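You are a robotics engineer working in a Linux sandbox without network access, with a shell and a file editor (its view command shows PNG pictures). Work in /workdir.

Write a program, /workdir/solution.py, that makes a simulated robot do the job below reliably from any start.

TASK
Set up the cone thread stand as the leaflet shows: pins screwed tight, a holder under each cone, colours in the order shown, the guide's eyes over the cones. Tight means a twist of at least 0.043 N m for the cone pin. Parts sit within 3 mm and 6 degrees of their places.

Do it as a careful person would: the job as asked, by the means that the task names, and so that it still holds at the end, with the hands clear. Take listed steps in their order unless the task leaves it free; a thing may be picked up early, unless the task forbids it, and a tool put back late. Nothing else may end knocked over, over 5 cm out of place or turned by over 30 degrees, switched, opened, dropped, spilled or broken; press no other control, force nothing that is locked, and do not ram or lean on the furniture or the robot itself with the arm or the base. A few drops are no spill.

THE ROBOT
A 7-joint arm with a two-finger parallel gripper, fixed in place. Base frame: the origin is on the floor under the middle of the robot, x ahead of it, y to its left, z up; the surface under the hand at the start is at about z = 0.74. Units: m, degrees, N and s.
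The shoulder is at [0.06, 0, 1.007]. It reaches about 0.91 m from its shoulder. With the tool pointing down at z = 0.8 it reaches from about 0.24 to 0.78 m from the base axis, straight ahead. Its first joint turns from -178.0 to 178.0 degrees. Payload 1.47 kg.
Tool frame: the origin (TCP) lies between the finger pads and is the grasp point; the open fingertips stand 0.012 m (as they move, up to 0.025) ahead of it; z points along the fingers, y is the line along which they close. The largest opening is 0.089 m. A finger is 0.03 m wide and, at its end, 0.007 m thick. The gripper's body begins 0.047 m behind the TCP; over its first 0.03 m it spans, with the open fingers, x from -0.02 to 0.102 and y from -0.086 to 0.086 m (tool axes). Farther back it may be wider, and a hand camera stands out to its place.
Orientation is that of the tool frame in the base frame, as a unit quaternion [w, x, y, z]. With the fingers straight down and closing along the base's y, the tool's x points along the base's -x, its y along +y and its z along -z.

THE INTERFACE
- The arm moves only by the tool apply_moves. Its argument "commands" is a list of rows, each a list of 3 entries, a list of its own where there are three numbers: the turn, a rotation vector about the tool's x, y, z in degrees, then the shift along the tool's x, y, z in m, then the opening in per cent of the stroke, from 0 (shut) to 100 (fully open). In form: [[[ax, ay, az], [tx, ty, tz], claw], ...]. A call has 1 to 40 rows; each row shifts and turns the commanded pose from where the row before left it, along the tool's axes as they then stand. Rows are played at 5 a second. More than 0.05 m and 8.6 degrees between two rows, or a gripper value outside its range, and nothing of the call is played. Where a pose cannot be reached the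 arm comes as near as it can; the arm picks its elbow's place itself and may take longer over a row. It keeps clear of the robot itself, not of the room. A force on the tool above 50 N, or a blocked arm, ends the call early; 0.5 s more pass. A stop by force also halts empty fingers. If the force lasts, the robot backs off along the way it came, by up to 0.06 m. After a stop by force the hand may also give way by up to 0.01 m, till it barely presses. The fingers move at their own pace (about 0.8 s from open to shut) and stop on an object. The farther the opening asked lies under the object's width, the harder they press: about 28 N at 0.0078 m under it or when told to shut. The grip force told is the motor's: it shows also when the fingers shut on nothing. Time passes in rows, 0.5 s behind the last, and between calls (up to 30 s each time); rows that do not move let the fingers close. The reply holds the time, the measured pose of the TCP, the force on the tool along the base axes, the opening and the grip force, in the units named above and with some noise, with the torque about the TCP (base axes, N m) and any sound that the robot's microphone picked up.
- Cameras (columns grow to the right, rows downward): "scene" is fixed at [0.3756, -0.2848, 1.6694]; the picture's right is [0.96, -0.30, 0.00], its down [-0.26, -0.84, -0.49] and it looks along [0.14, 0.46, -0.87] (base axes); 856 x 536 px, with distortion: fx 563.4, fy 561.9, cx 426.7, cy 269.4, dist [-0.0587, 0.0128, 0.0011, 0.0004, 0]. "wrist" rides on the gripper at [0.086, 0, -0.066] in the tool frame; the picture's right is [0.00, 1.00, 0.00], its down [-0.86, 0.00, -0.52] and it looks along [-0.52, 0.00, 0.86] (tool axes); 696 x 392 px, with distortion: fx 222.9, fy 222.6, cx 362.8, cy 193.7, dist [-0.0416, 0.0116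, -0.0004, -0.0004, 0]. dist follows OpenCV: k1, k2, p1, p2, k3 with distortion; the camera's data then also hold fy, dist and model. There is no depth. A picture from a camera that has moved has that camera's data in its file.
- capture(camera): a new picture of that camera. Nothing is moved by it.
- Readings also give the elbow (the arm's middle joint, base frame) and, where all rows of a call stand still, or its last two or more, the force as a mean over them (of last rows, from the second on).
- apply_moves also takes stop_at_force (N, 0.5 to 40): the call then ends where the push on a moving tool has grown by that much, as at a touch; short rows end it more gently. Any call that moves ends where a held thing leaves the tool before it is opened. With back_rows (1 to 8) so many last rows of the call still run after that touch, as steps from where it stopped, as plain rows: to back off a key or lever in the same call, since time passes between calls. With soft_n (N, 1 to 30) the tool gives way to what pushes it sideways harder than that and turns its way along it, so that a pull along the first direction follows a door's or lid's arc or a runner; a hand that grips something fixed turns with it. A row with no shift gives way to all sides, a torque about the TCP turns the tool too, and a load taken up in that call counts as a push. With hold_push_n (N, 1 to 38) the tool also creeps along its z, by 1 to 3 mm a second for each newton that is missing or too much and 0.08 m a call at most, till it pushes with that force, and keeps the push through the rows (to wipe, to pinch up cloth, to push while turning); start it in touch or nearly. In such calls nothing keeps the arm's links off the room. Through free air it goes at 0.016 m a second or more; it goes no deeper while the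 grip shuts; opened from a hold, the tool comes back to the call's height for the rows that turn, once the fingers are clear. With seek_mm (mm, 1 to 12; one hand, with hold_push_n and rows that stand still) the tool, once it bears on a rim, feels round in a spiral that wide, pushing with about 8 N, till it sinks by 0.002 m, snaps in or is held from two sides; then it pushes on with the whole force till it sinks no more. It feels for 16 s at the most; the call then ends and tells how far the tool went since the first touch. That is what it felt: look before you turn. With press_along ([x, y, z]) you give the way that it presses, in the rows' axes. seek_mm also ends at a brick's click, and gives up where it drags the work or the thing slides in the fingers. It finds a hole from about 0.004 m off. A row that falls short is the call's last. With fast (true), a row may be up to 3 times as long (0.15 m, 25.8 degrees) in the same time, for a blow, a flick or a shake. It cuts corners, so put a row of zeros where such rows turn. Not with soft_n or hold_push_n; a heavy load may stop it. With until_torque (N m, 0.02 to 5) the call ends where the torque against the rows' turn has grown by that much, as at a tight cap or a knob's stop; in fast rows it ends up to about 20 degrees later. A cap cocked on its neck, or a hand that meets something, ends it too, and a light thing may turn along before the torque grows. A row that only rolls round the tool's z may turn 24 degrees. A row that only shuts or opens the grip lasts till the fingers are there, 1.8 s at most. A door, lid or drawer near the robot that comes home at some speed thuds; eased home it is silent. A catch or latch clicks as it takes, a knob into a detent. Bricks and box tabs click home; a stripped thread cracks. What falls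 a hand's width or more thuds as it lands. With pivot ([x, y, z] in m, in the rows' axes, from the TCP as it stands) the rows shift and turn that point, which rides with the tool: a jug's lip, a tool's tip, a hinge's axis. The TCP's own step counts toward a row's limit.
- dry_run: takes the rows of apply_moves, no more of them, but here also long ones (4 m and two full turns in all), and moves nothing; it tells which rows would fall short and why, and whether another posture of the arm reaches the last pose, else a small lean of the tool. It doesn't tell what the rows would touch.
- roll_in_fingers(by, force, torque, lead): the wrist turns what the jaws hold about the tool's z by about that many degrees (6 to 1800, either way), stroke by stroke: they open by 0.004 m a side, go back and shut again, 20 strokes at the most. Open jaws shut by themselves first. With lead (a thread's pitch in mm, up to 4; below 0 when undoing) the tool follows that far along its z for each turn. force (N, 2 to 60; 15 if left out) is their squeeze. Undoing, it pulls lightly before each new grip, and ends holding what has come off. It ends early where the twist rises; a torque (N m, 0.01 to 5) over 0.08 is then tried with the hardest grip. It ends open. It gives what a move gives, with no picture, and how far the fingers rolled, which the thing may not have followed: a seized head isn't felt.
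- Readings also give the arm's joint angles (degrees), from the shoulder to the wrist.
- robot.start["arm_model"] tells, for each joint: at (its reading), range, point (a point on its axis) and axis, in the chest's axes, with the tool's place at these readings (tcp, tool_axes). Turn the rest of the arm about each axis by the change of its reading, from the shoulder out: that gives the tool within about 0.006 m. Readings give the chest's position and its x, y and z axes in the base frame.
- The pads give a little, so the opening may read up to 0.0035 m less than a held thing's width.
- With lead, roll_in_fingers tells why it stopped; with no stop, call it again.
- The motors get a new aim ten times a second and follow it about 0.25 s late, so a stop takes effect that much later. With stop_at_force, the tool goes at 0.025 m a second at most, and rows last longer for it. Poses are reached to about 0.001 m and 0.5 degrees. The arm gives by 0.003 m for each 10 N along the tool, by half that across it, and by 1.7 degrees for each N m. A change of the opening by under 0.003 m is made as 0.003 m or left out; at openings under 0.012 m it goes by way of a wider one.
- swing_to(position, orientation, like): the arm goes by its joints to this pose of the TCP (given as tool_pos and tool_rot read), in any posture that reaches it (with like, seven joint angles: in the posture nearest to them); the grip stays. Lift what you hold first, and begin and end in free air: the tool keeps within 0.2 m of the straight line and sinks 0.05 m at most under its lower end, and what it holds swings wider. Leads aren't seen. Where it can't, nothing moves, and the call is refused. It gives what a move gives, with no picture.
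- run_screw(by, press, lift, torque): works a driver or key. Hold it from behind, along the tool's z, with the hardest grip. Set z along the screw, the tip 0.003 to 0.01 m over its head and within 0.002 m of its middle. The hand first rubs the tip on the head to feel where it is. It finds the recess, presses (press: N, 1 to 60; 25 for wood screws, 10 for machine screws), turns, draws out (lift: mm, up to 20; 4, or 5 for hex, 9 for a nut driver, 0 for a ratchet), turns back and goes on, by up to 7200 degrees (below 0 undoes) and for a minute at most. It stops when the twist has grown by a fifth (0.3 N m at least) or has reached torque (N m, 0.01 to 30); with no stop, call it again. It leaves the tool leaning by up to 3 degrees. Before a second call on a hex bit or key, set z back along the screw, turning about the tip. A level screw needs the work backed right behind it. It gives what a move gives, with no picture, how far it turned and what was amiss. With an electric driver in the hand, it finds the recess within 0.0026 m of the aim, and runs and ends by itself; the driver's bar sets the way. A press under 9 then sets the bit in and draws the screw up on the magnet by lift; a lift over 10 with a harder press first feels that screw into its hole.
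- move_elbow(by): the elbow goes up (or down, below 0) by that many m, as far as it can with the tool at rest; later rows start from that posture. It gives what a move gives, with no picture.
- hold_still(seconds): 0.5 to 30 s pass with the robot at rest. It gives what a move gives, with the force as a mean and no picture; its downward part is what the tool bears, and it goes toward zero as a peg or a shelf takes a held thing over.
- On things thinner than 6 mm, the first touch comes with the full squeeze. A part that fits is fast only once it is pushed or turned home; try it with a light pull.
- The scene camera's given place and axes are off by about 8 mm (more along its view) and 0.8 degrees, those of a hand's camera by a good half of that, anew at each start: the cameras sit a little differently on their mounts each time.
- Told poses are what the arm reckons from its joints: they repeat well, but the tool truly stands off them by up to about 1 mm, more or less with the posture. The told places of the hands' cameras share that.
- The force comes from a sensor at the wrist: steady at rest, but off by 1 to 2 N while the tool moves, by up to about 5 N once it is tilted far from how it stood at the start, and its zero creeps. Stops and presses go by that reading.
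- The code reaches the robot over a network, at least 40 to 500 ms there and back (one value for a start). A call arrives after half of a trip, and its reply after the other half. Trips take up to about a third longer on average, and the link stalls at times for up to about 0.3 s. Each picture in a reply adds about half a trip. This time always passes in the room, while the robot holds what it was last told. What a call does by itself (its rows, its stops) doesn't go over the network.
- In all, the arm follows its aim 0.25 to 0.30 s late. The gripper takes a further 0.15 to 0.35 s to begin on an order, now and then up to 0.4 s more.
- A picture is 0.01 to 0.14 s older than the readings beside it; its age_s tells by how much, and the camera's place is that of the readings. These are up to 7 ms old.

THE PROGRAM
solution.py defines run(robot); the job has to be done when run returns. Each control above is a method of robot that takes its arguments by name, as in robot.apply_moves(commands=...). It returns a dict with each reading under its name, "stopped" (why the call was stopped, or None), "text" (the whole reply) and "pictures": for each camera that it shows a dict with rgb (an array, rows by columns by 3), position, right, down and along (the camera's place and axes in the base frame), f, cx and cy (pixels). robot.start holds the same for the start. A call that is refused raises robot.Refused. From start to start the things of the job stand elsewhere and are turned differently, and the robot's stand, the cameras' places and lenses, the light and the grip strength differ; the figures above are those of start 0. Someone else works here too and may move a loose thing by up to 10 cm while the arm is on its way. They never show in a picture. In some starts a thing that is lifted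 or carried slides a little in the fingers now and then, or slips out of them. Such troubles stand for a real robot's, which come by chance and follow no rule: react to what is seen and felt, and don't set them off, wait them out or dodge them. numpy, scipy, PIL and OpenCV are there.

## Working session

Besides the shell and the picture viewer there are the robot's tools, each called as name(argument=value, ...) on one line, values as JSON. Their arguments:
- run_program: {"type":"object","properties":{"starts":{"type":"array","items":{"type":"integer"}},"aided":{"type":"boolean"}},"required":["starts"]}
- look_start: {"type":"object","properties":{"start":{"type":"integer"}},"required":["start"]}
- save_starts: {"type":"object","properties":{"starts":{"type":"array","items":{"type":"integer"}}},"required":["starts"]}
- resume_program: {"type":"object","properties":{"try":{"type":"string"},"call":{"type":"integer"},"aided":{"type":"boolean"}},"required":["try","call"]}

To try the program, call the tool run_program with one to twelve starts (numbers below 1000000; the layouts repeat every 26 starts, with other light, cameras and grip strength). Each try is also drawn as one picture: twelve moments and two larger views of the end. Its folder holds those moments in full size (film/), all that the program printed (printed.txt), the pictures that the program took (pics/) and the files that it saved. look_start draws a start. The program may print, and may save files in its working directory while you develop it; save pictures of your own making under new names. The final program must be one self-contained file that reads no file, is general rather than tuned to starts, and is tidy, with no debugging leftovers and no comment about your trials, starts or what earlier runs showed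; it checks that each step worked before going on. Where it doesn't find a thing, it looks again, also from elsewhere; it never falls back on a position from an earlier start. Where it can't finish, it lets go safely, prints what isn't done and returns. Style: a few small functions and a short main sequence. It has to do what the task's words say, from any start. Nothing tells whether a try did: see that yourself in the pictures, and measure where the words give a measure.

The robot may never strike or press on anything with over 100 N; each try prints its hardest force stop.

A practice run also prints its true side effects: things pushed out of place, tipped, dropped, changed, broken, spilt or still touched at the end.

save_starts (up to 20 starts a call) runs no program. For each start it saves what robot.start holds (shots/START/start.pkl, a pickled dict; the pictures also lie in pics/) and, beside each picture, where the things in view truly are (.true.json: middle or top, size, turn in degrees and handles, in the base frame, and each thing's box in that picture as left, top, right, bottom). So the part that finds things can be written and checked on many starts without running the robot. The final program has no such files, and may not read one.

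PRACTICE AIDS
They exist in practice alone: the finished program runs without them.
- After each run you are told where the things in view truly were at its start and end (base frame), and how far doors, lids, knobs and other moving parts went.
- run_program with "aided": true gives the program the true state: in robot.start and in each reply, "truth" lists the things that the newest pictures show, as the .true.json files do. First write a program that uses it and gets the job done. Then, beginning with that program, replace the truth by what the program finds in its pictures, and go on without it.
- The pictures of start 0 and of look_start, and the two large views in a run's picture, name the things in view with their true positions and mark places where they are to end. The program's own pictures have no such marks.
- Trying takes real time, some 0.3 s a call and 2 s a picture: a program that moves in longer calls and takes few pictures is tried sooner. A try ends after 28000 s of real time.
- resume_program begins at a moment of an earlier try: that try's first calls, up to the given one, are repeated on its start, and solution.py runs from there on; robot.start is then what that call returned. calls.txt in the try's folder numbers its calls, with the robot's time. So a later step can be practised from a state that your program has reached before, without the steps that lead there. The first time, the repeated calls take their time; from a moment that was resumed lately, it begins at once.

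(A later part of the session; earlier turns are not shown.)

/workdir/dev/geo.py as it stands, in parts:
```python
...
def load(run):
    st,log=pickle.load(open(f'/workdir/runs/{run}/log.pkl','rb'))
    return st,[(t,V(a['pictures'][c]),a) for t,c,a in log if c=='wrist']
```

```bash
cd /workdir && cat src/p3_arm.py && cat dev/collect.py && cat dev/truth.py && cat dev/geo.py
```

```text
# ---------------------------------------------------------------- reach and clearance

SHOULDER = np.array([0.06, 0.0, 1.007])
UPPER_ARM, FOREARM, WRIST_OFFSET, HAND_LENGTH = 0.2977, 0.3512, 0.076, 0.247
FOREARM_KINK = np.radians(12.75)
STROKE = 0.089
CRUISE = TABLE + 0.13                               # everything that moves stays above the standing cones


def azimuth(position):
    return bearing(position - SHOULDER)


def posture(tool):
    """For the arm with its elbow up: spare reach, elbow, wrist and the last joint's turn in degrees."""
    axis = tool[:3, 2]
    neck = tool[:3, 3] - HAND_LENGTH * axis
    forearm = inward = SHOULDER - neck
    for _ in range(4):
        side = unit(forearm - (forearm @ axis) * axis)
        side *= np.sign(side @ inward)
        wrist = neck + WRIST_OFFSET * side
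        span, line = norm(wrist - SHOULDER), unit(wrist - SHOULDER)
        above = unit(UP - line[2] * line)
        bend = np.arccos(min(1.0, (FOREARM ** 2 + span ** 2 - UPPER_ARM ** 2) / (2 * FOREARM * span)))
        forearm = np.cos(bend + FOREARM_KINK) * line - np.sin(bend + FOREARM_KINK) * above
    elbow = wrist - FOREARM * (np.cos(bend) * line - np.sin(bend) * above)
    return UPPER_ARM + FOREARM - span, elbow, wrist, bearing(-side @ tool[:3, :2])


def spare_reach(tool):
    spare, _, _, roll = posture(tool)
    return spare if abs(roll) < 155 else -1.0


def within_reach(tool):
    """The pose, drawn towards the robot as far as is needed."""
    inward = unit((SHOULDER - tool[:3, 3]) * [1, 1, 0])
    for _ in range(8):
        tool = shifted(tool, inward * max(0.0, 0.015 - posture(tool)[0]))
    return tool


def link_gap(points, a, b):
    share = np.clip((points - a) @ (b - a) / norm(b - a) ** 2, 0, 1)
    return norm(points - a - share[:, None] * (b - a), axis=1).min()


def clearance(tool, opening, cloud, load=None):
    """The least gap from hand, arm and load (a part posed in the tool frame) to the points of cloud."""
    _, elbow, wrist, _ = posture(tool)
    neck = tool[:3, 3] - HAND_LENGTH * tool[:3, 2]
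    gaps = [0.1, link_gap(cloud, neck, wrist) - 0.06, link_gap(cloud, wrist, elbow) - 0.075, wrist[2] - TABLE - 0.06]
    local = apply(inv(tool), cloud)
    local = local[norm(local, axis=1) < 0.3]
    solids = hand_solids(round(opening / MM))
    gaps += [apply(tool, solid.corners)[:, 2].min() - TABLE for solid in solids[:2] + solids[-2:]]
    if len(local):
        gaps += [solid.heights(local).max(1).min() for solid in solids]
        if load:
            gaps += [solid.heights(apply(inv(load.pose), local)).max(1).min() for solid in load.kind.solids]
    return min(gaps)


def lowest_point(tool, opening, load=None):
    points = [solid.corners for solid in hand_solids(round(opening / MM))]
    if load:
        points.append(apply(load.pose, load.kind.cloud))
    return apply(tool, np.vstack(points))[:, 2].min()


def arc(start, goal):
    """Poses a row apart from start to goal, round the shoulder and within the last joint's range."""
    def polar(tool):
        around = azimuth(tool[:3, 3])
        return np.array([around, norm(tool[:2, 3] - SHOULDER[:2]), tool[2, 3],
                         wrap(heading_of(tool) - around), tilt_of(tool)])
    a, b = polar(start), polar(goal)
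    d = b - a
    length = norm([np.radians(d[0]) * max(a[1], b[1]), d[1], d[2]])
    count = int(max(length / 0.04, np.hypot(d[0] + d[3], d[4]) / 7.5)) + 1
    poses = []
    for around, radius, z, turn, tilt in np.linspace(a, b, count + 1)[1:]:
        x, y = SHOULDER[:2] + radius * frame(yaw=around)[:2, 0]
        poses.append(hand([x, y, z], around + turn, tilt))
    return poses


def route(start, goal, opening, cloud, load=None):
    """The lowest way from start to goal that passes clear over everything."""
    for level in np.arange(CRUISE, TABLE + 0.27, 0.02):
        tops = [within_reach(shifted(end, UP * max(0.0, level - lowest_point(end, opening, load))))
                for end in (start, goal)]
        across = [within_reach(pose) for pose in arc(*tops)]
        if min(clearance(pose, opening, cloud, load) for pose in [tops[0]] + across) > 0.03:
            break
    return arc(start, tops[0]) + across + arc(tops[1], goal)


# ---------------------------------------------------------------- the arm

class Arm:
    """The robot, moved by absolute poses."""

    def __init__(self, robot):
        self.robot, self.state, self.claw = robot, robot.start, 100.0
        self.aim = self.tool

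    @property
    def tool(self):
        pose = frame(self.state["tool_pos"])
        pose[:3, :3] = Rotation.from_quat(np.roll(self.state["tool_rot"], -1)).as_matrix()
        return pose

    @property
    def opening(self):
        return self.state["grip_width"]

    def still(self, count=1):
        return [[[0, 0, 0], [0, 0, 0], self.claw]] * count

    def play(self, rows, **options):
        """Plays the rows; returns why they were stopped, if so."""
        self.state = self.robot.apply_moves(commands=rows, **options)
        if self.state["stopped"] or "hold_push_n" in options:
            self.aim = self.tool
        return self.state["stopped"]

    def follow(self, poses, step=0.045, **options):
        """Goes through the poses and comes to rest; returns why it was stopped, if so."""
        rows = []
        for pose in poses:
            turn = Rotation.from_matrix(self.aim[:3, :3].T @ pose[:3, :3]).as_rotvec()
            shift = pose[:3, 3] - self.aim[:3, 3]
            count = int(max(norm(shift) / step, np.degrees(norm(turn)) / 8.4)) + 1
            for _ in range(count):
                change = np.r_[shift @ self.aim[:3, :3], turn] / count
                rows.append([np.degrees(change[3:]).tolist(), change[:3].tolist(), self.claw])
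                self.aim = self.aim @ nudge(change)
        rows += self.still(2)
        return next(filter(None, (self.play(rows[i:i + 40], **options) for i in range(0, len(rows), 40))), None)

    def grip(self, opening):
        self.claw = float(np.clip(100 * opening / STROKE, 0, 100))
        self.play(self.still())

    def swing(self, tool):
        """Goes to the pose by the joints, into the posture with the elbow up."""
        around = azimuth(tool[:3, 3])
        like = [around, 10, 0, 100, 0, 75, -wrap(heading_of(tool) - around)]
        turn = np.roll(Rotation.from_matrix(tool[:3, :3]).as_quat(), 1)
        self.state = self.robot.swing_to(position=tool[:3, 3].tolist(), orientation=turn.tolist(), like=like)
        self.aim = tool
        self.play(self.still(2))


import pickle
def run(robot):
    arm=Arm(robot);log=[];T={}
    def snap(tag,cam='wrist'):
        a=robot.capture(camera=cam);log.append((tag,a['pictures'][cam],{k:v for k,v in arm.state.items() if k not in('pictures','truth')}))
        for t in a['truth']:T[(t['name'],tuple(t['centre']))]=t
    def over(az,r,z,rel,tilt): return hand([*(SHOULDER[:2]+r*frame(yaw=az)[:2,0]),z],az+rel,tilt)
    arm.follow([shifted(arm.tool,UP*max(0,1.06-arm.tool[2,3]))])
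    for i,az in enumerate((-5,25,55,85)):
        p=over(az,.52,1.06,0,28)
        arm.swing(p) if i==0 else arm.follow(arc(arm.aim,p))
        snap('survey');print(arm.state['joint angles'],np.round(posture(arm.tool)[1],3),arm.state['elbow'],round(posture(arm.tool)[3]))
    K={'cone stand base':BASE,'cone holder':HOLDER,'thread cone':CONE,'square mast':MAST,'cone pin':PIN,'thread guide':GUIDE}
    parts=[]
    for t in T.values():
        if t['name'] in K:
            p=frame([*t['centre'][:2],t['foot_top_z'][0]],t['yaw'])
            if t['name']=='thread guide':p=p@frame([0,.0265,0])
            parts.append(Part(K[t['name']],p))
    cloud=np.vstack([apply(p.pose,p.kind.cloud) for p in parts])
    def go(p,tag):
        p=within_reach(p);s=arm.follow(route(arm.aim,p,.089,cloud));snap(tag)
        print(tag,s,np.round((arm.tool[:3,3]-p[:3,3])*1e3,1),arm.state['joint angles'],np.round(posture(arm.tool)[1]-arm.state['elbow'],3),round(posture(arm.tool)[3]),round(posture(arm.tool)[0],3),arm.state['t'])
    b=[p for p in parts if p.kind is BASE][0];az=azimuth(b.position)
    for rel in(-135,-45,45,135): go(hand(b.position+[0,0,.225],az+rel),'calib')
    for p in parts:
        az=azimuth(p.position);far=norm(p.position[:2]-SHOULDER[:2])
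        if p.kind in(HOLDER,CONE,GUIDE): go(hand([*p.position[:2],.895],az,15 if far<.76 else 35),p.kind.name)
        if p.kind is MAST:
            go(hand([*p.position[:2],.975],bearing(p.pose[:3,1]),20),'mast')
            go(hand(apply(p.pose,[0,-.14,.16]),bearing(p.pose[:3,1])+80,0),'pin')
    pickle.dump((log,list(T.values())),open('log.pkl','wb'))
import json,pickle,numpy as np
def truth(s):
    T={}
    for c in('scene','wrist'):
        for t in json.load(open(f'/workdir/shots/{s}/pics/000_{c}.true.json'))['things']:
            T[(t['name'],tuple(t['centre']))]=t
    out={}
    for k in sorted(T): out.setdefault(k[0],[]).append(T[k])
    return out
def loc(t,x,y):
    a=np.radians(t['yaw']);return np.array(t['centre'][:2])+[x*np.cos(a)-y*np.sin(a),x*np.sin(a)+y*np.cos(a)]
import numpy as np,cv2,pickle
from scipy.spatial.transform import Rotation as Rot
from scipy.optimize import least_squares
np.set_printoptions(precision=4,suppress=True,linewidth=200)
class V:
    def __init__(s,pic):
        s.rgb=pic['rgb'].astype(np.float32); s.R0=np.array([pic['right'],pic['down'],pic['along']]).T
        u,_,vt=np.linalg.svd(s.R0); s.R0=u@vt
        s.p0=np.array(pic['position']); s.f=np.array([pic['f'],pic['fy']]); s.c=np.array([pic['cx'],pic['cy']]); s.d=pic['dist']
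        s.set(np.zeros(6)); s.g=s.rgb.mean(2)
    def set(s,m):
        s.R=s.R0@Rot.from_rotvec(m[3:6]).as_matrix(); s.p=s.p0+s.R0@m[:3]
    def proj(s,P):
        c=(np.asarray(P)-s.p)@s.R; x=c[...,0]/c[...,2];y=c[...,1]/c[...,2]; r=x*x+y*y;k1,k2,p1,p2,k3=s.d
        return np.stack([x*k+2*p1*x*y+p2*(r+2*x*x),y*k+p1*(r+2*y*y)+2*p2*x*y],-1)*s.f+s.c
    def ray(s,uv):
        K=np.array([[s.f[0],0,s.c[0]],[0,s.f[1],s.c[1]],[0,0,1]])
        n=cv2.undistortPointsIter(np.array(uv,float).reshape(-1,1,2),K,np.array(s.d),None,None,(3,30,1e-9)).reshape(-1,2)
        return np.c_[n,np.ones(len(n))]@s.R.T
    def onz(s,uv,z):
        r=s.ray(uv); return s.p+r*((z-s.p[2])/r[:,2:])
    def samp(s,uv,img=None):
        img=s.rgb if img is None else img
        uv=np.asarray(uv,np.float32)
        return cv2.remap(img,uv[...,0],uv[...,1],cv2.INTER_CUBIC,borderMode=cv2.BORDER_REPLICATE)
    def ortho(s,c,z,half,res,yaw=0):
        g=np.arange(-half,half,res); X,Y=np.meshgrid(g,-g)
        ca,sa=np.cos(yaw),np.sin(yaw)
        return s.samp(s.proj(np.stack([c[0]+ca*X-sa*Y,c[1]+sa*X+ca*Y,X*0+z],-1)))
    def side(s,c,half,z0,z1,res):
        d=np.array(c[:2])-s.p[:2];d/=np.linalg.norm(d);n=np.array([d[1],-d[0]])
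        X,Z=np.meshgrid(np.arange(-half,half,res),np.arange(z1,z0,-res))
        return s.samp(s.proj(np.stack([c[0]+n[0]*X,c[1]+n[1]*X,Z],-1)))
def load(run):
    st,log=pickle.load(open(f'/workdir/runs/{run}/log.pkl','rb'))
    return st,[(t,V(a['pictures'][c]),a) for t,c,a in log if c=='wrist']
```

```bash
cd /workdir && cat dev/m3.py && cat mont.py && ls runs/011_start1 runs/011_start1/pics | head -60 && cat runs/011_start1/printed.txt && python3 -c "
import json
print(json.dumps(json.load(open('shots/0/pics/000_scene.true.json')))[:5000])"
```

```text
from geo import *
st,L=load('004_start0')
x=np.r_[np.load('../tmp/x0.npy'),0.002,.040,.0064]
x[11]+=.003;x[2]-=.003
def W(x,P):
    c,s=np.cos(x[8]),np.sin(x[8]);P=np.array(P,float)
    return np.stack([x[6]+c*P[...,0]-s*P[...,1],x[7]+s*P[...,0]+c*P[...,1],.74+P[...,2]],-1)
def edges(x,v):
    l,w,h=x[9:12];P=[];N=[];O=[]
    for n,t,a,b in(((1,0),(0,1),l,w),((-1,0),(0,1),l,w),((0,1),(1,0),w,l),((0,-1),(1,0),w,l)):
        n=np.array(n);t=np.array(t)
        mid=W(x,[*(n*a),h]);nw=W(x,[*(n*(a+1)),h])-mid
        k=(v.p-mid)@nw
        z=x[14] if k>0 else h
        for u in np.linspace(-.93,.93,30):
            P.append([*(n*a+t*b*u),z]);N.append([*t,0]);O.append([*n,0])
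        for u in np.linspace(-.7,.7,8):
            P.append([*((n+t*u)*x[16]+[0,x[15]]),.048]);N.append([*t,0]);O.append([*n,0])
    return W(x,P),W(x,np.array(P)+1e-3*np.array(N)),W(x,np.array(P)+1e-3*np.array(O))
def holes(x): return W(x,[[i*x[12],x[13],x[11]] for i in(-1,0,1)])
vs=[v for t,v,a in L if t in('base_far','base','socket','hole')][2:]
for it,r in enumerate([8,5,4,3,3]):
    obs=[]
    for v in vs:
        v.set(x[:6]);P,Q,O=edges(x,v);u=v.proj(P);t=v.proj(Q)-u;n=t[:,::-1]*[1,-1];n/=np.linalg.norm(n,axis=1)[:,None]
        n*=np.sign(((v.proj(O)-u)*n).sum(1))[:,None]
        o=np.arange(-r-1,r+1.01,.25);pr=v.samp(u[:,None]+o[None,:,None]*n[:,None],v.g);g=pr[:,4:]-pr[:,:-4];o=o[2:-2]
        k=g[:,1:-1].argmax(1)+1;i=np.arange(len(k));a,b,c=g[i,k-1],g[i,k],g[i,k+1]
        d=o[k]+.25*np.clip(.5*(a-c)/(a-2*b+c-1e-9),-1,1)
        ok=(b>10)&(u[:,0]>5)&(u[:,0]<690)&(u[:,1]>5)&(u[:,1]<386)
        H=[]
        for j,h in enumerate(v.proj(holes(x))):
            if not(15<h[0]<680 and 15<h[1]<375):continue
            for q in range(3):
                R=9
                x0,y0=int(h[0])-R,int(h[1])-R;p=v.g[y0:y0+2*R+1,x0:x0+2*R+1]
                w=np.clip((np.median(p)*.75-p)/(np.median(p)*.25),0,1);Y,X=np.mgrid[:2*R+1,:2*R+1]
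                if w.sum()>0: h=np.array([x0+(w*X).sum()/w.sum(),y0+(w*Y).sum()/w.sum()])
            H.append((j,h))
        obs.append((v,ok,u+n*d[:,None],n,H))
    def res(x,sp=False):
        o=[];o2=[]
        for v,ok,u,n,H in obs:
            v.set(x[:6]);o.append(((v.proj(edges(x,v)[0])-u)*n).sum(1)[ok]);hp=v.proj(holes(x))
            o2+=[(hp[j]-h) for j,h in H]
        if sp:return o,o2
        return np.r_[np.concatenate(o),3*np.concatenate(o2),x[:3]/.02,x[3:6]/.04]
    x=least_squares(res,x,loss='soft_l1',f_scale=.3,x_scale=1e-3).x
print(x[:3]*1e3,np.degrees(x[3:6]),x[6:8],np.degrees(x[8]),x[9:]*1e3,np.median(abs(res(x))))
o,o2=res(x,True);print([np.median(abs(a)).round(2) for a in o]);print(np.array(o2).T.round(2))
np.save('/workdir/tmp/x1.npy',x)
import cv2,numpy as np,sys
def mont(files,out,cols=2,scale=1.0):
    ims=[cv2.imread(f) if isinstance(f,str) else f for f in files]
    ims=[cv2.resize(i,None,fx=scale,fy=scale,interpolation=cv2.INTER_CUBIC if scale>1 else cv2.INTER_AREA) for i in ims]
    h=max(i.shape[0] for i in ims);w=max(i.shape[1] for i in ims)
    rows=(len(ims)+cols-1)//cols
    M=np.zeros((rows*h,cols*w,3),np.uint8)
    for k,i in enumerate(ims):
        M[k//cols*h:k//cols*h+i.shape[0],k%cols*w:k%cols*w+i.shape[1]]=i
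    cv2.imwrite(out,M)
if __name__=='__main__':
    mont(sys.argv[4:],sys.argv[1],int(sys.argv[2]),float(sys.argv[3]))
runs/011_start1:
calls.txt
film
film.png
log.pkl
pics
printed.txt
solution.py

runs/011_start1/pics:
000_scene.json
000_scene.png
000_wrist.json
000_wrist.png
005_wrist.json
005_wrist.png
007_wrist.json
007_wrist.png
010_wrist.json
010_wrist.png
012_wrist.json
012_wrist.png
015_wrist.json
015_wrist.png
017_wrist.json
017_wrist.png
020_wrist.json
020_wrist.png
022_wrist.json
022_wrist.png
025_wrist.json
025_wrist.png
027_wrist.json
027_wrist.png
030_wrist.json
030_wrist.png
032_wrist.json
032_wrist.png
035_wrist.json
035_wrist.png
037_wrist.json
037_wrist.png
040_wrist.json
040_wrist.png
042_wrist.json
042_wrist.png
045_wrist.json
045_wrist.png
[28.8, -14.1, -31.4, 124.7, -12.7, 39.6, 9.2] [5.100e-02 1.000e-03 1.305e+00] [0.0489, -0.0379, 1.3019] 0
[42.1, -12.3, -15.9, 124.8, -6.0, 39.2, 4.5] [ 0.052 -0.004  1.305] [0.0601, -0.02, 1.3041] 0
[55.6, -11.8, -0.4, 124.7, -0.5, 39.1, 0.6] [ 0.055 -0.007  1.305] [0.0559, -0.0068, 1.3052] 0
[73.1, -11.9, 11.3, 124.6, 3.7, 39.0, -2.3] [ 0.059 -0.008  1.305] [0.047, -0.007, 1.3039] 0
calib None [-0.5 -0.2 -0.4] [32.2, 43.8, -12.1, 54.9, 8.7, 81.9, 131.4] [ 0.006 -0.014  0.002] -135 0.025 20.9
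calib None [-0.8 -0.1 -0.1] [24.7, 43.6, 2.2, 54.5, -1.5, 82.1, 45.9] [-0.001  0.003  0.001] -45 0.024 25.3
calib None [-1.2 -0.3 -0.3] [17.3, 44.0, 16.4, 55.2, -11.6, 82.1, -39.8] [-0.01   0.018  0.002] 45 0.026 29.3
calib None [-0.9 -0.2 -0.3] [10.7, 46.4, 30.2, 54.4, -21.5, 83.9, -125.8] [-0.019  0.034  0.009] 135 0.025 33.5
holder None [-1.9  0.5 -0.4] [-10.4, -30.2, 27.0, 159.8, 23.1, 34.6, -16.3] [ 0.014 -0.065  0.007] -1 0.41 39.1
cone None [-2.3 -0.5 -0.2] [-12.2, 35.1, 27.7, 89.1, -21.6, 45.7, 12.8] [-0.01   0.053  0.008] 0 0.106 42.6
holder None [-2.  -0.3  0.3] [-20.8, 12.8, 33.1, 120.9, -12.4, 33.9, 9.2] [-0.007  0.032  0.002] -1 0.223 45.1
cone None [-2.2  1.1 -0.3] [-26.1, -30.9, 22.4, 161.2, 20.0, 34.0, -14.4] [-0.007 -0.056  0.006] 0 0.415 48.1
holder None [-1.9  0.4  0.5] [-20.6, -2.6, 39.8, 136.9, 2.7, 30.2, -1.3] [ 0.003 -0.008 -0.   ] -1 0.293 51.1
cone None [-2.8 -0.5 -0.2] [-28.5, 20.7, 26.7, 109.8, -14.9, 37.4, 10.1] [0.002 0.041 0.003] 0 0.178 54.1
mast None [-1.2 -0.1  0.8] [32.4, 51.7, 23.9, 46.5, -34.3, 72.2, 53.1] [-0.019  0.017  0.006] -47 0.015 59.2
pin None [-0.8  0.1  0.9] [20.2, 48.5, 44.5, 68.0, -32.6, 75.9, -17.5] [-0.058  0.048  0.023] 33 0.052 63.1
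guide None [-1.3  0.2  1. ] [6.3, 26.2, 47.2, 108.7, -29.2, 40.9, 19.9] [-0.062  0.051  0.014] 0 0.178 65.7
{"time_s": 0.0, "things": [{"name": "cone stand base", "centre": [0.616, 0.157, 0.764], "size": [0.25, 0.122, 0.048], "yaw": -89.0, "tilt": 0, "foot_top_z": [0.74, 0.788], "box": [422, 220, 531, 354]}, {"name": "cone holder", "centre": [0.438, 0.192, 0.757], "size": [0.052, 0.049, 0.034], "yaw": -43.0, "tilt": 0, "foot_top_z": [0.74, 0.774], "box": [362, 278, 391, 307]}, {"name": "thread cone", "centre": [0.462, 0.02, 0.79], "size": [0.056, 0.056, 0.1], "yaw": -26.0, "tilt": 0, "foot_top_z": [0.74, 0.84], "box": [399, 346, 432, 389]}, {"name": "cone holder", "centre": [0.697, -0.035, 0.757], "size": [0.052, 0.049, 0.034], "yaw": 73.0, "tilt": 0, "foot_top_z": [0.74, 0.774], "box": [538, 350, 569, 381]}, {"name": "thread cone", "centre": [0.598, -0.036, 0.79], "size": [0.056, 0.056, 0.1], "yaw": -150.0, "tilt": 0, "foot_top_z": [0.74, 0.84], "box": [485, 353, 520, 397]}, {"name": "cone holder", "centre": [0.762, 0.109, 0.757], "size": [0.052, 0.049, 0.034], "yaw": -82.0, "tilt": 0, "foot_top_z": [0.74, 0.774], "box": [541, 271, 570, 300]}, {"name": "thread cone", "centre": [0.492, -0.134, 0.79], "size": [0.056, 0.056, 0.1], "yaw": -65.0, "tilt": 0, "foot_top_z": [0.74, 0.84], "box": [444, 431, 478, 474]}, {"name": "square mast", "centre": [0.65, 0.375, 0.834], "size": [0.012, 0.012, 0.18], "yaw": -90.0, "tilt": 0, "foot_top_z": [0.744, 0.924], "box": [450, 128, 462, 188]}, {"name": "thread guide", "centre": [0.584, 0.547, 0.753], "size": [0.174, 0.079, 0.026], "yaw": -81.0, "tilt": 0, "foot_top_z": [0.74, 0.766], "box": [369, 112, 428, 173]}, {"name": "cone pin", "centre": [0.51, 0.375, 0.784], "size": [0.01, 0.01, 0.081], "yaw": -90.0, "tilt": 0, "foot_top_z": [0.744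, 0.825], "box": [383, 182, 390, 203]}, {"name": "cone pin", "centre": [0.555, 0.375, 0.784], "size": [0.01, 0.01, 0.081], "yaw": -90.0, "tilt": 0, "foot_top_z": [0.744, 0.825], "box": [406, 176, 412, 198]}, {"name": "cone pin", "centre": [0.6, 0.375, 0.784], "size": [0.01, 0.01, 0.081], "yaw": -90.0, "tilt": 0, "foot_top_z": [0.744, 0.825], "box": [428, 171, 433, 193]}]}
```

View /workdir/start0/pics/000_scene.png

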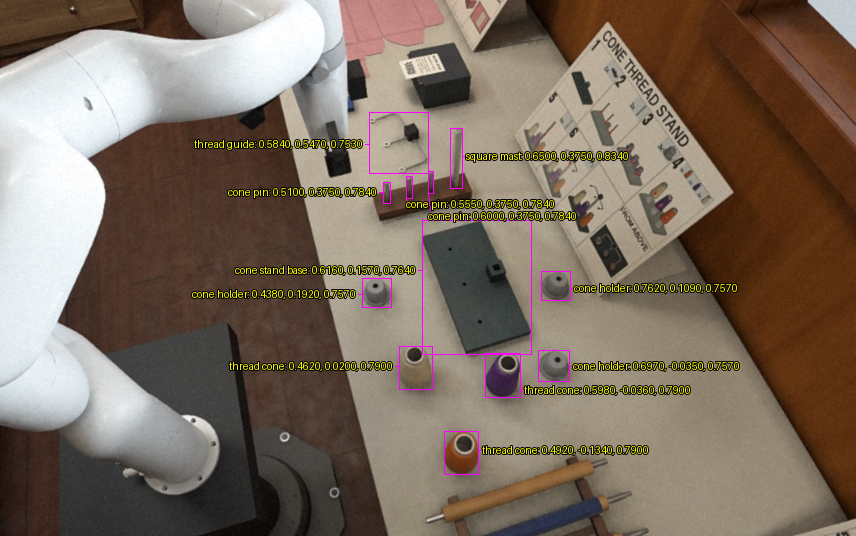

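```bash
cd /workdir && python3 mont.py tmp/a.png 3 0.9 $(ls runs/011_start1/pics/*_wrist.png | sed -n 2,13p) && python3 mont.py tmp/b.png 3 0.9 $(ls runs/011_start14/pics/*_wrist.png | sed -n 2,5p) $(ls runs/011_start21/pics/*_wrist.png | sed -n 2,5p)  $(ls runs/011_start3/pics/*_wrist.png | sed -n 2,5p)
```

```text
(no output)
```

View /workdir/tmp/a.png

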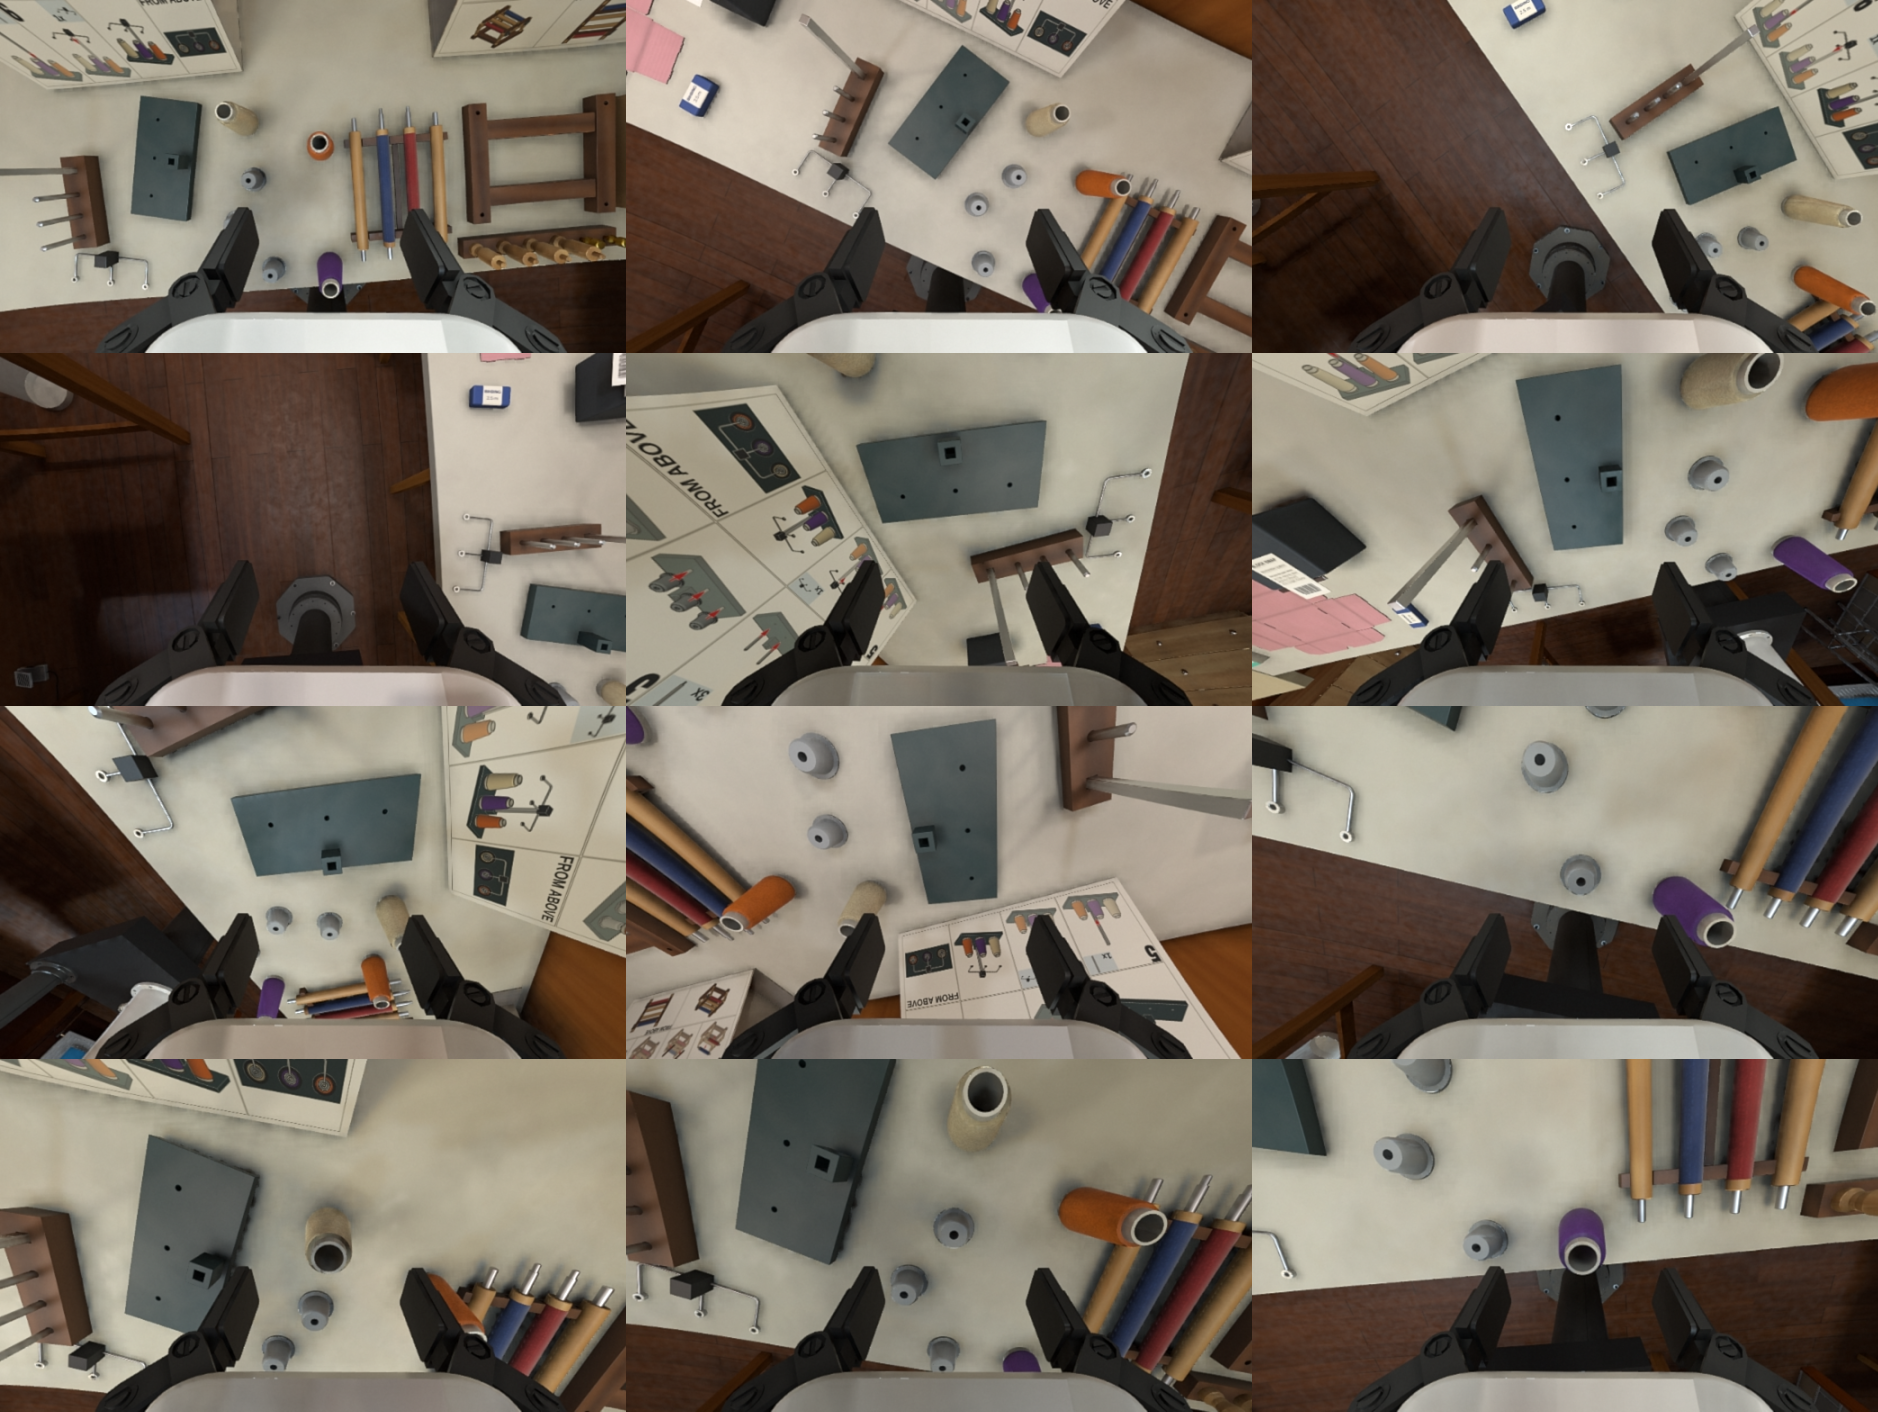

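View /workdir/tmp/b.png

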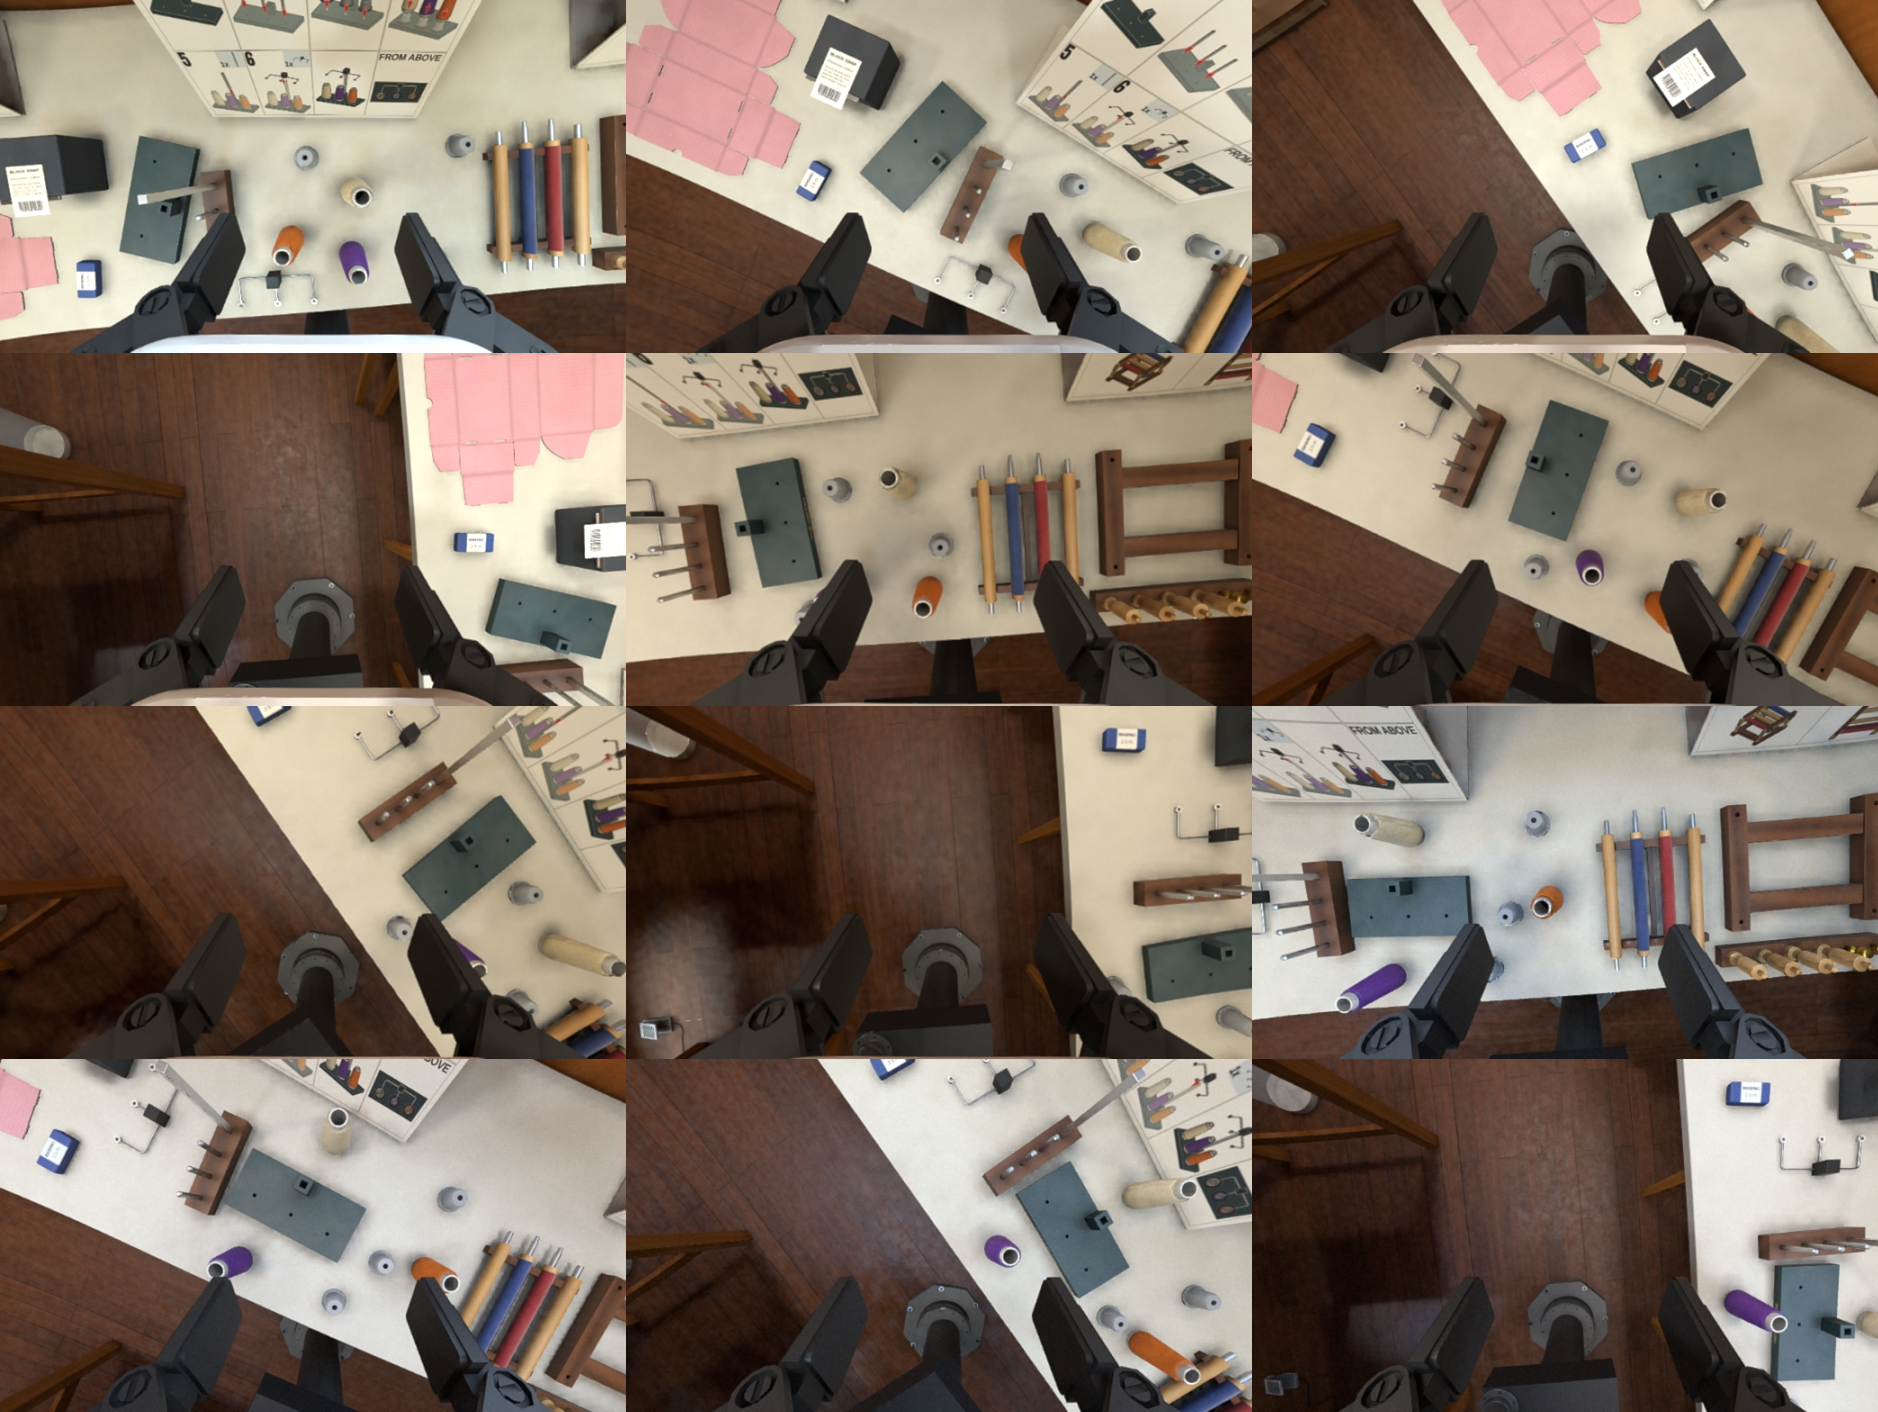

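```bash
cd /workdir && cat > dev/c1.py <<'E'
import pickle,numpy as np
from scipy.spatial.transform import Rotation as R
np.set_printoptions(precision=3,suppress=True,linewidth=200)
for s in range(0,29,2):
    st=pickle.load(open(f'/workdir/shots/{s}/start.pkl','rb'));p=st['pictures']['wrist']
    M=R.from_quat(np.roll(st['tool_rot'],-1)).as_matrix()
    print(s,(np.array(p['position'])-st['tool_pos'])@M,np.array(p['along'])@M,p['f'],p['cx'],p['cy'],p['rgb'].shape,np.array(st['tool_pos']),M[:,0])
print(p.keys(),st.keys())
E
python3 dev/c1.py; python3 - <<'E'
import pickle,numpy as np
log,T=pickle.load(open('/workdir/runs/011_start9/log.pkl','rb'))
for t in T:
    if t['name']=='thread cone':print(t)
print([(a,s['t']) for a,p,s in log])
E
cat runs/011_start9/calls.txt | head -20
```

```text
0 [ 0.087 -0.001 -0.065] [-0.517 -0.     0.856] 222.9 362.8 193.7 (392, 696, 3) [0.417 0.264 1.083] [-1.  0.  0.]
2 [ 0.088  0.001 -0.065] [-0.518 -0.002  0.856] 222.9 362.8 193.7 (392, 696, 3) [0.406 0.324 1.083] [-1.  0.  0.]
4 [ 0.085 -0.001 -0.065] [-0.517  0.002  0.856] 222.9 362.8 193.7 (392, 696, 3) [ 0.498 -0.014  0.993] [-1.  0.  0.]
6 [ 0.085 -0.    -0.065] [-0.517 -0.003  0.856] 222.9 362.8 193.7 (392, 696, 3) [0.099 0.482 1.025] [-1.  0.  0.]
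8 [ 0.087 -0.    -0.065] [-0.518 -0.001  0.855] 222.9 362.8 193.7 (392, 696, 3) [0.446 0.294 1.016] [-1.    -0.002 -0.   ]
10 [ 0.086  0.001 -0.065] [-0.516  0.     0.856] 222.9 362.8 193.7 (392, 696, 3) [0.102 0.409 1.043] [-1.     0.002  0.   ]
12 [ 0.087 -0.001 -0.066] [-0.517  0.002  0.856] 222.9 362.8 193.7 (392, 696, 3) [0.397 0.123 1.046] [-1.  0.  0.]
14 [ 0.087 -0.001 -0.066] [-0.517 -0.     0.856] 222.9 362.8 193.7 (392, 696, 3) [ 0.458 -0.071  1.049] [-1.    -0.002 -0.   ]
16 [ 0.085  0.    -0.065] [-0.518 -0.002  0.855] 222.9 362.8 193.7 (392, 696, 3) [ 0.456 -0.076  1.088] [-1.    -0.002 -0.002]
18 [ 0.086  0.    -0.066] [-0.516 -0.001  0.856] 222.9 362.8 193.7 (392, 696, 3) [0.358 0.396 1.089] [-1.  0.  0.]
20 [ 0.087  0.001 -0.065] [-0.519 -0.002  0.855] 222.9 362.8 193.7 (392, 696, 3) [0.453 0.094 1.017] [-1.  0.  0.]
22 [ 0.086 -0.001 -0.066] [-0.518 -0.001  0.856] 222.9 362.8 193.7 (392, 696, 3) [0.357 0.348 0.981] [-1.    -0.002 -0.   ]
24 [ 0.087  0.001 -0.065] [-0.518  0.002  0.855] 222.9 362.8 193.7 (392, 696, 3) [0.456 0.075 0.998] [-1.  0. -0.]
26 [ 0.085  0.001 -0.066] [-0.516 -0.     0.857] 222.9 362.8 193.7 (392, 696, 3) [0.396 0.239 1.038] [-1.    -0.002 -0.   ]
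28 [ 0.086 -0.001 -0.066] [-0.517 -0.     0.856] 222.9 362.8 193.7 (392, 696, 3) [-0.181  0.482  1.012] [-1.  0. -0.]
dict_keys(['position', 'right', 'down', 'along', 'f', 'cx', 'cy', 'fy', 'dist', 'model', 'age_s', 'rgb']) dict_keys(['stopped', 'text', 't', 'tool_pos', 'tool_rot', 'ft_force', 'moment', 'grip_width', 'finger_force', 'joint angles', 'elbow', 'chest position', 'chest axes', 'pictures', 'arm_model'])
{'name': 'thread cone', 'centre': [0.509, 0.218, 0.79], 'size': [0.056, 0.056, 0.1], 'yaw': 32.0, 'tilt': 0, 'foot_top_z': [0.74, 0.84]}
{'name': 'thread cone', 'centre': [0.367, 0.324, 0.79], 'size': [0.056, 0.056, 0.1], 'yaw': 36.0, 'tilt': 0, 'foot_top_z': [0.74, 0.84]}
{'name': 'thread cone', 'centre': [0.437, 0.113, 0.79], 'size': [0.056, 0.056, 0.1], 'yaw': -67.0, 'tilt': 0, 'foot_top_z': [0.74, 0.84]}
{'name': 'thread cone', 'centre': [0.509, 0.278, 0.79], 'size': [0.056, 0.056, 0.1], 'yaw': 32.0, 'tilt': 0, 'foot_top_z': [0.74, 0.84]}
[('survey', 5.5), ('survey', 8.0), ('survey', 10.6), ('survey', 13.1), ('calib', 19.7), ('calib', 23.9), ('calib', 28.0), ('calib', 32.2), ('holder', 37.5), ('cone', 39.7), ('holder', 42.7), ('cone', 46.6), ('holder', 49.8), ('cone', 52.5), ('mast', 56.6), ('pin', 60.6), ('guide', 63.5)]
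1 1.2 s apply_moves
2 4.5 s swing_to
3 5.5 s apply_moves
4 5.6 s capture
5 8.0 s apply_moves
6 8.1 s capture
7 10.6 s apply_moves
8 10.6 s capture
9 13.1 s apply_moves
10 13.2 s capture
11 19.7 s apply_moves
12 19.8 s capture
13 23.9 s apply_moves
14 23.9 s capture
15 28.0 s apply_moves
16 28.1 s capture
17 32.2 s apply_moves
18 32.2 s capture
19 37.5 s apply_moves
20 37.6 s capture
```

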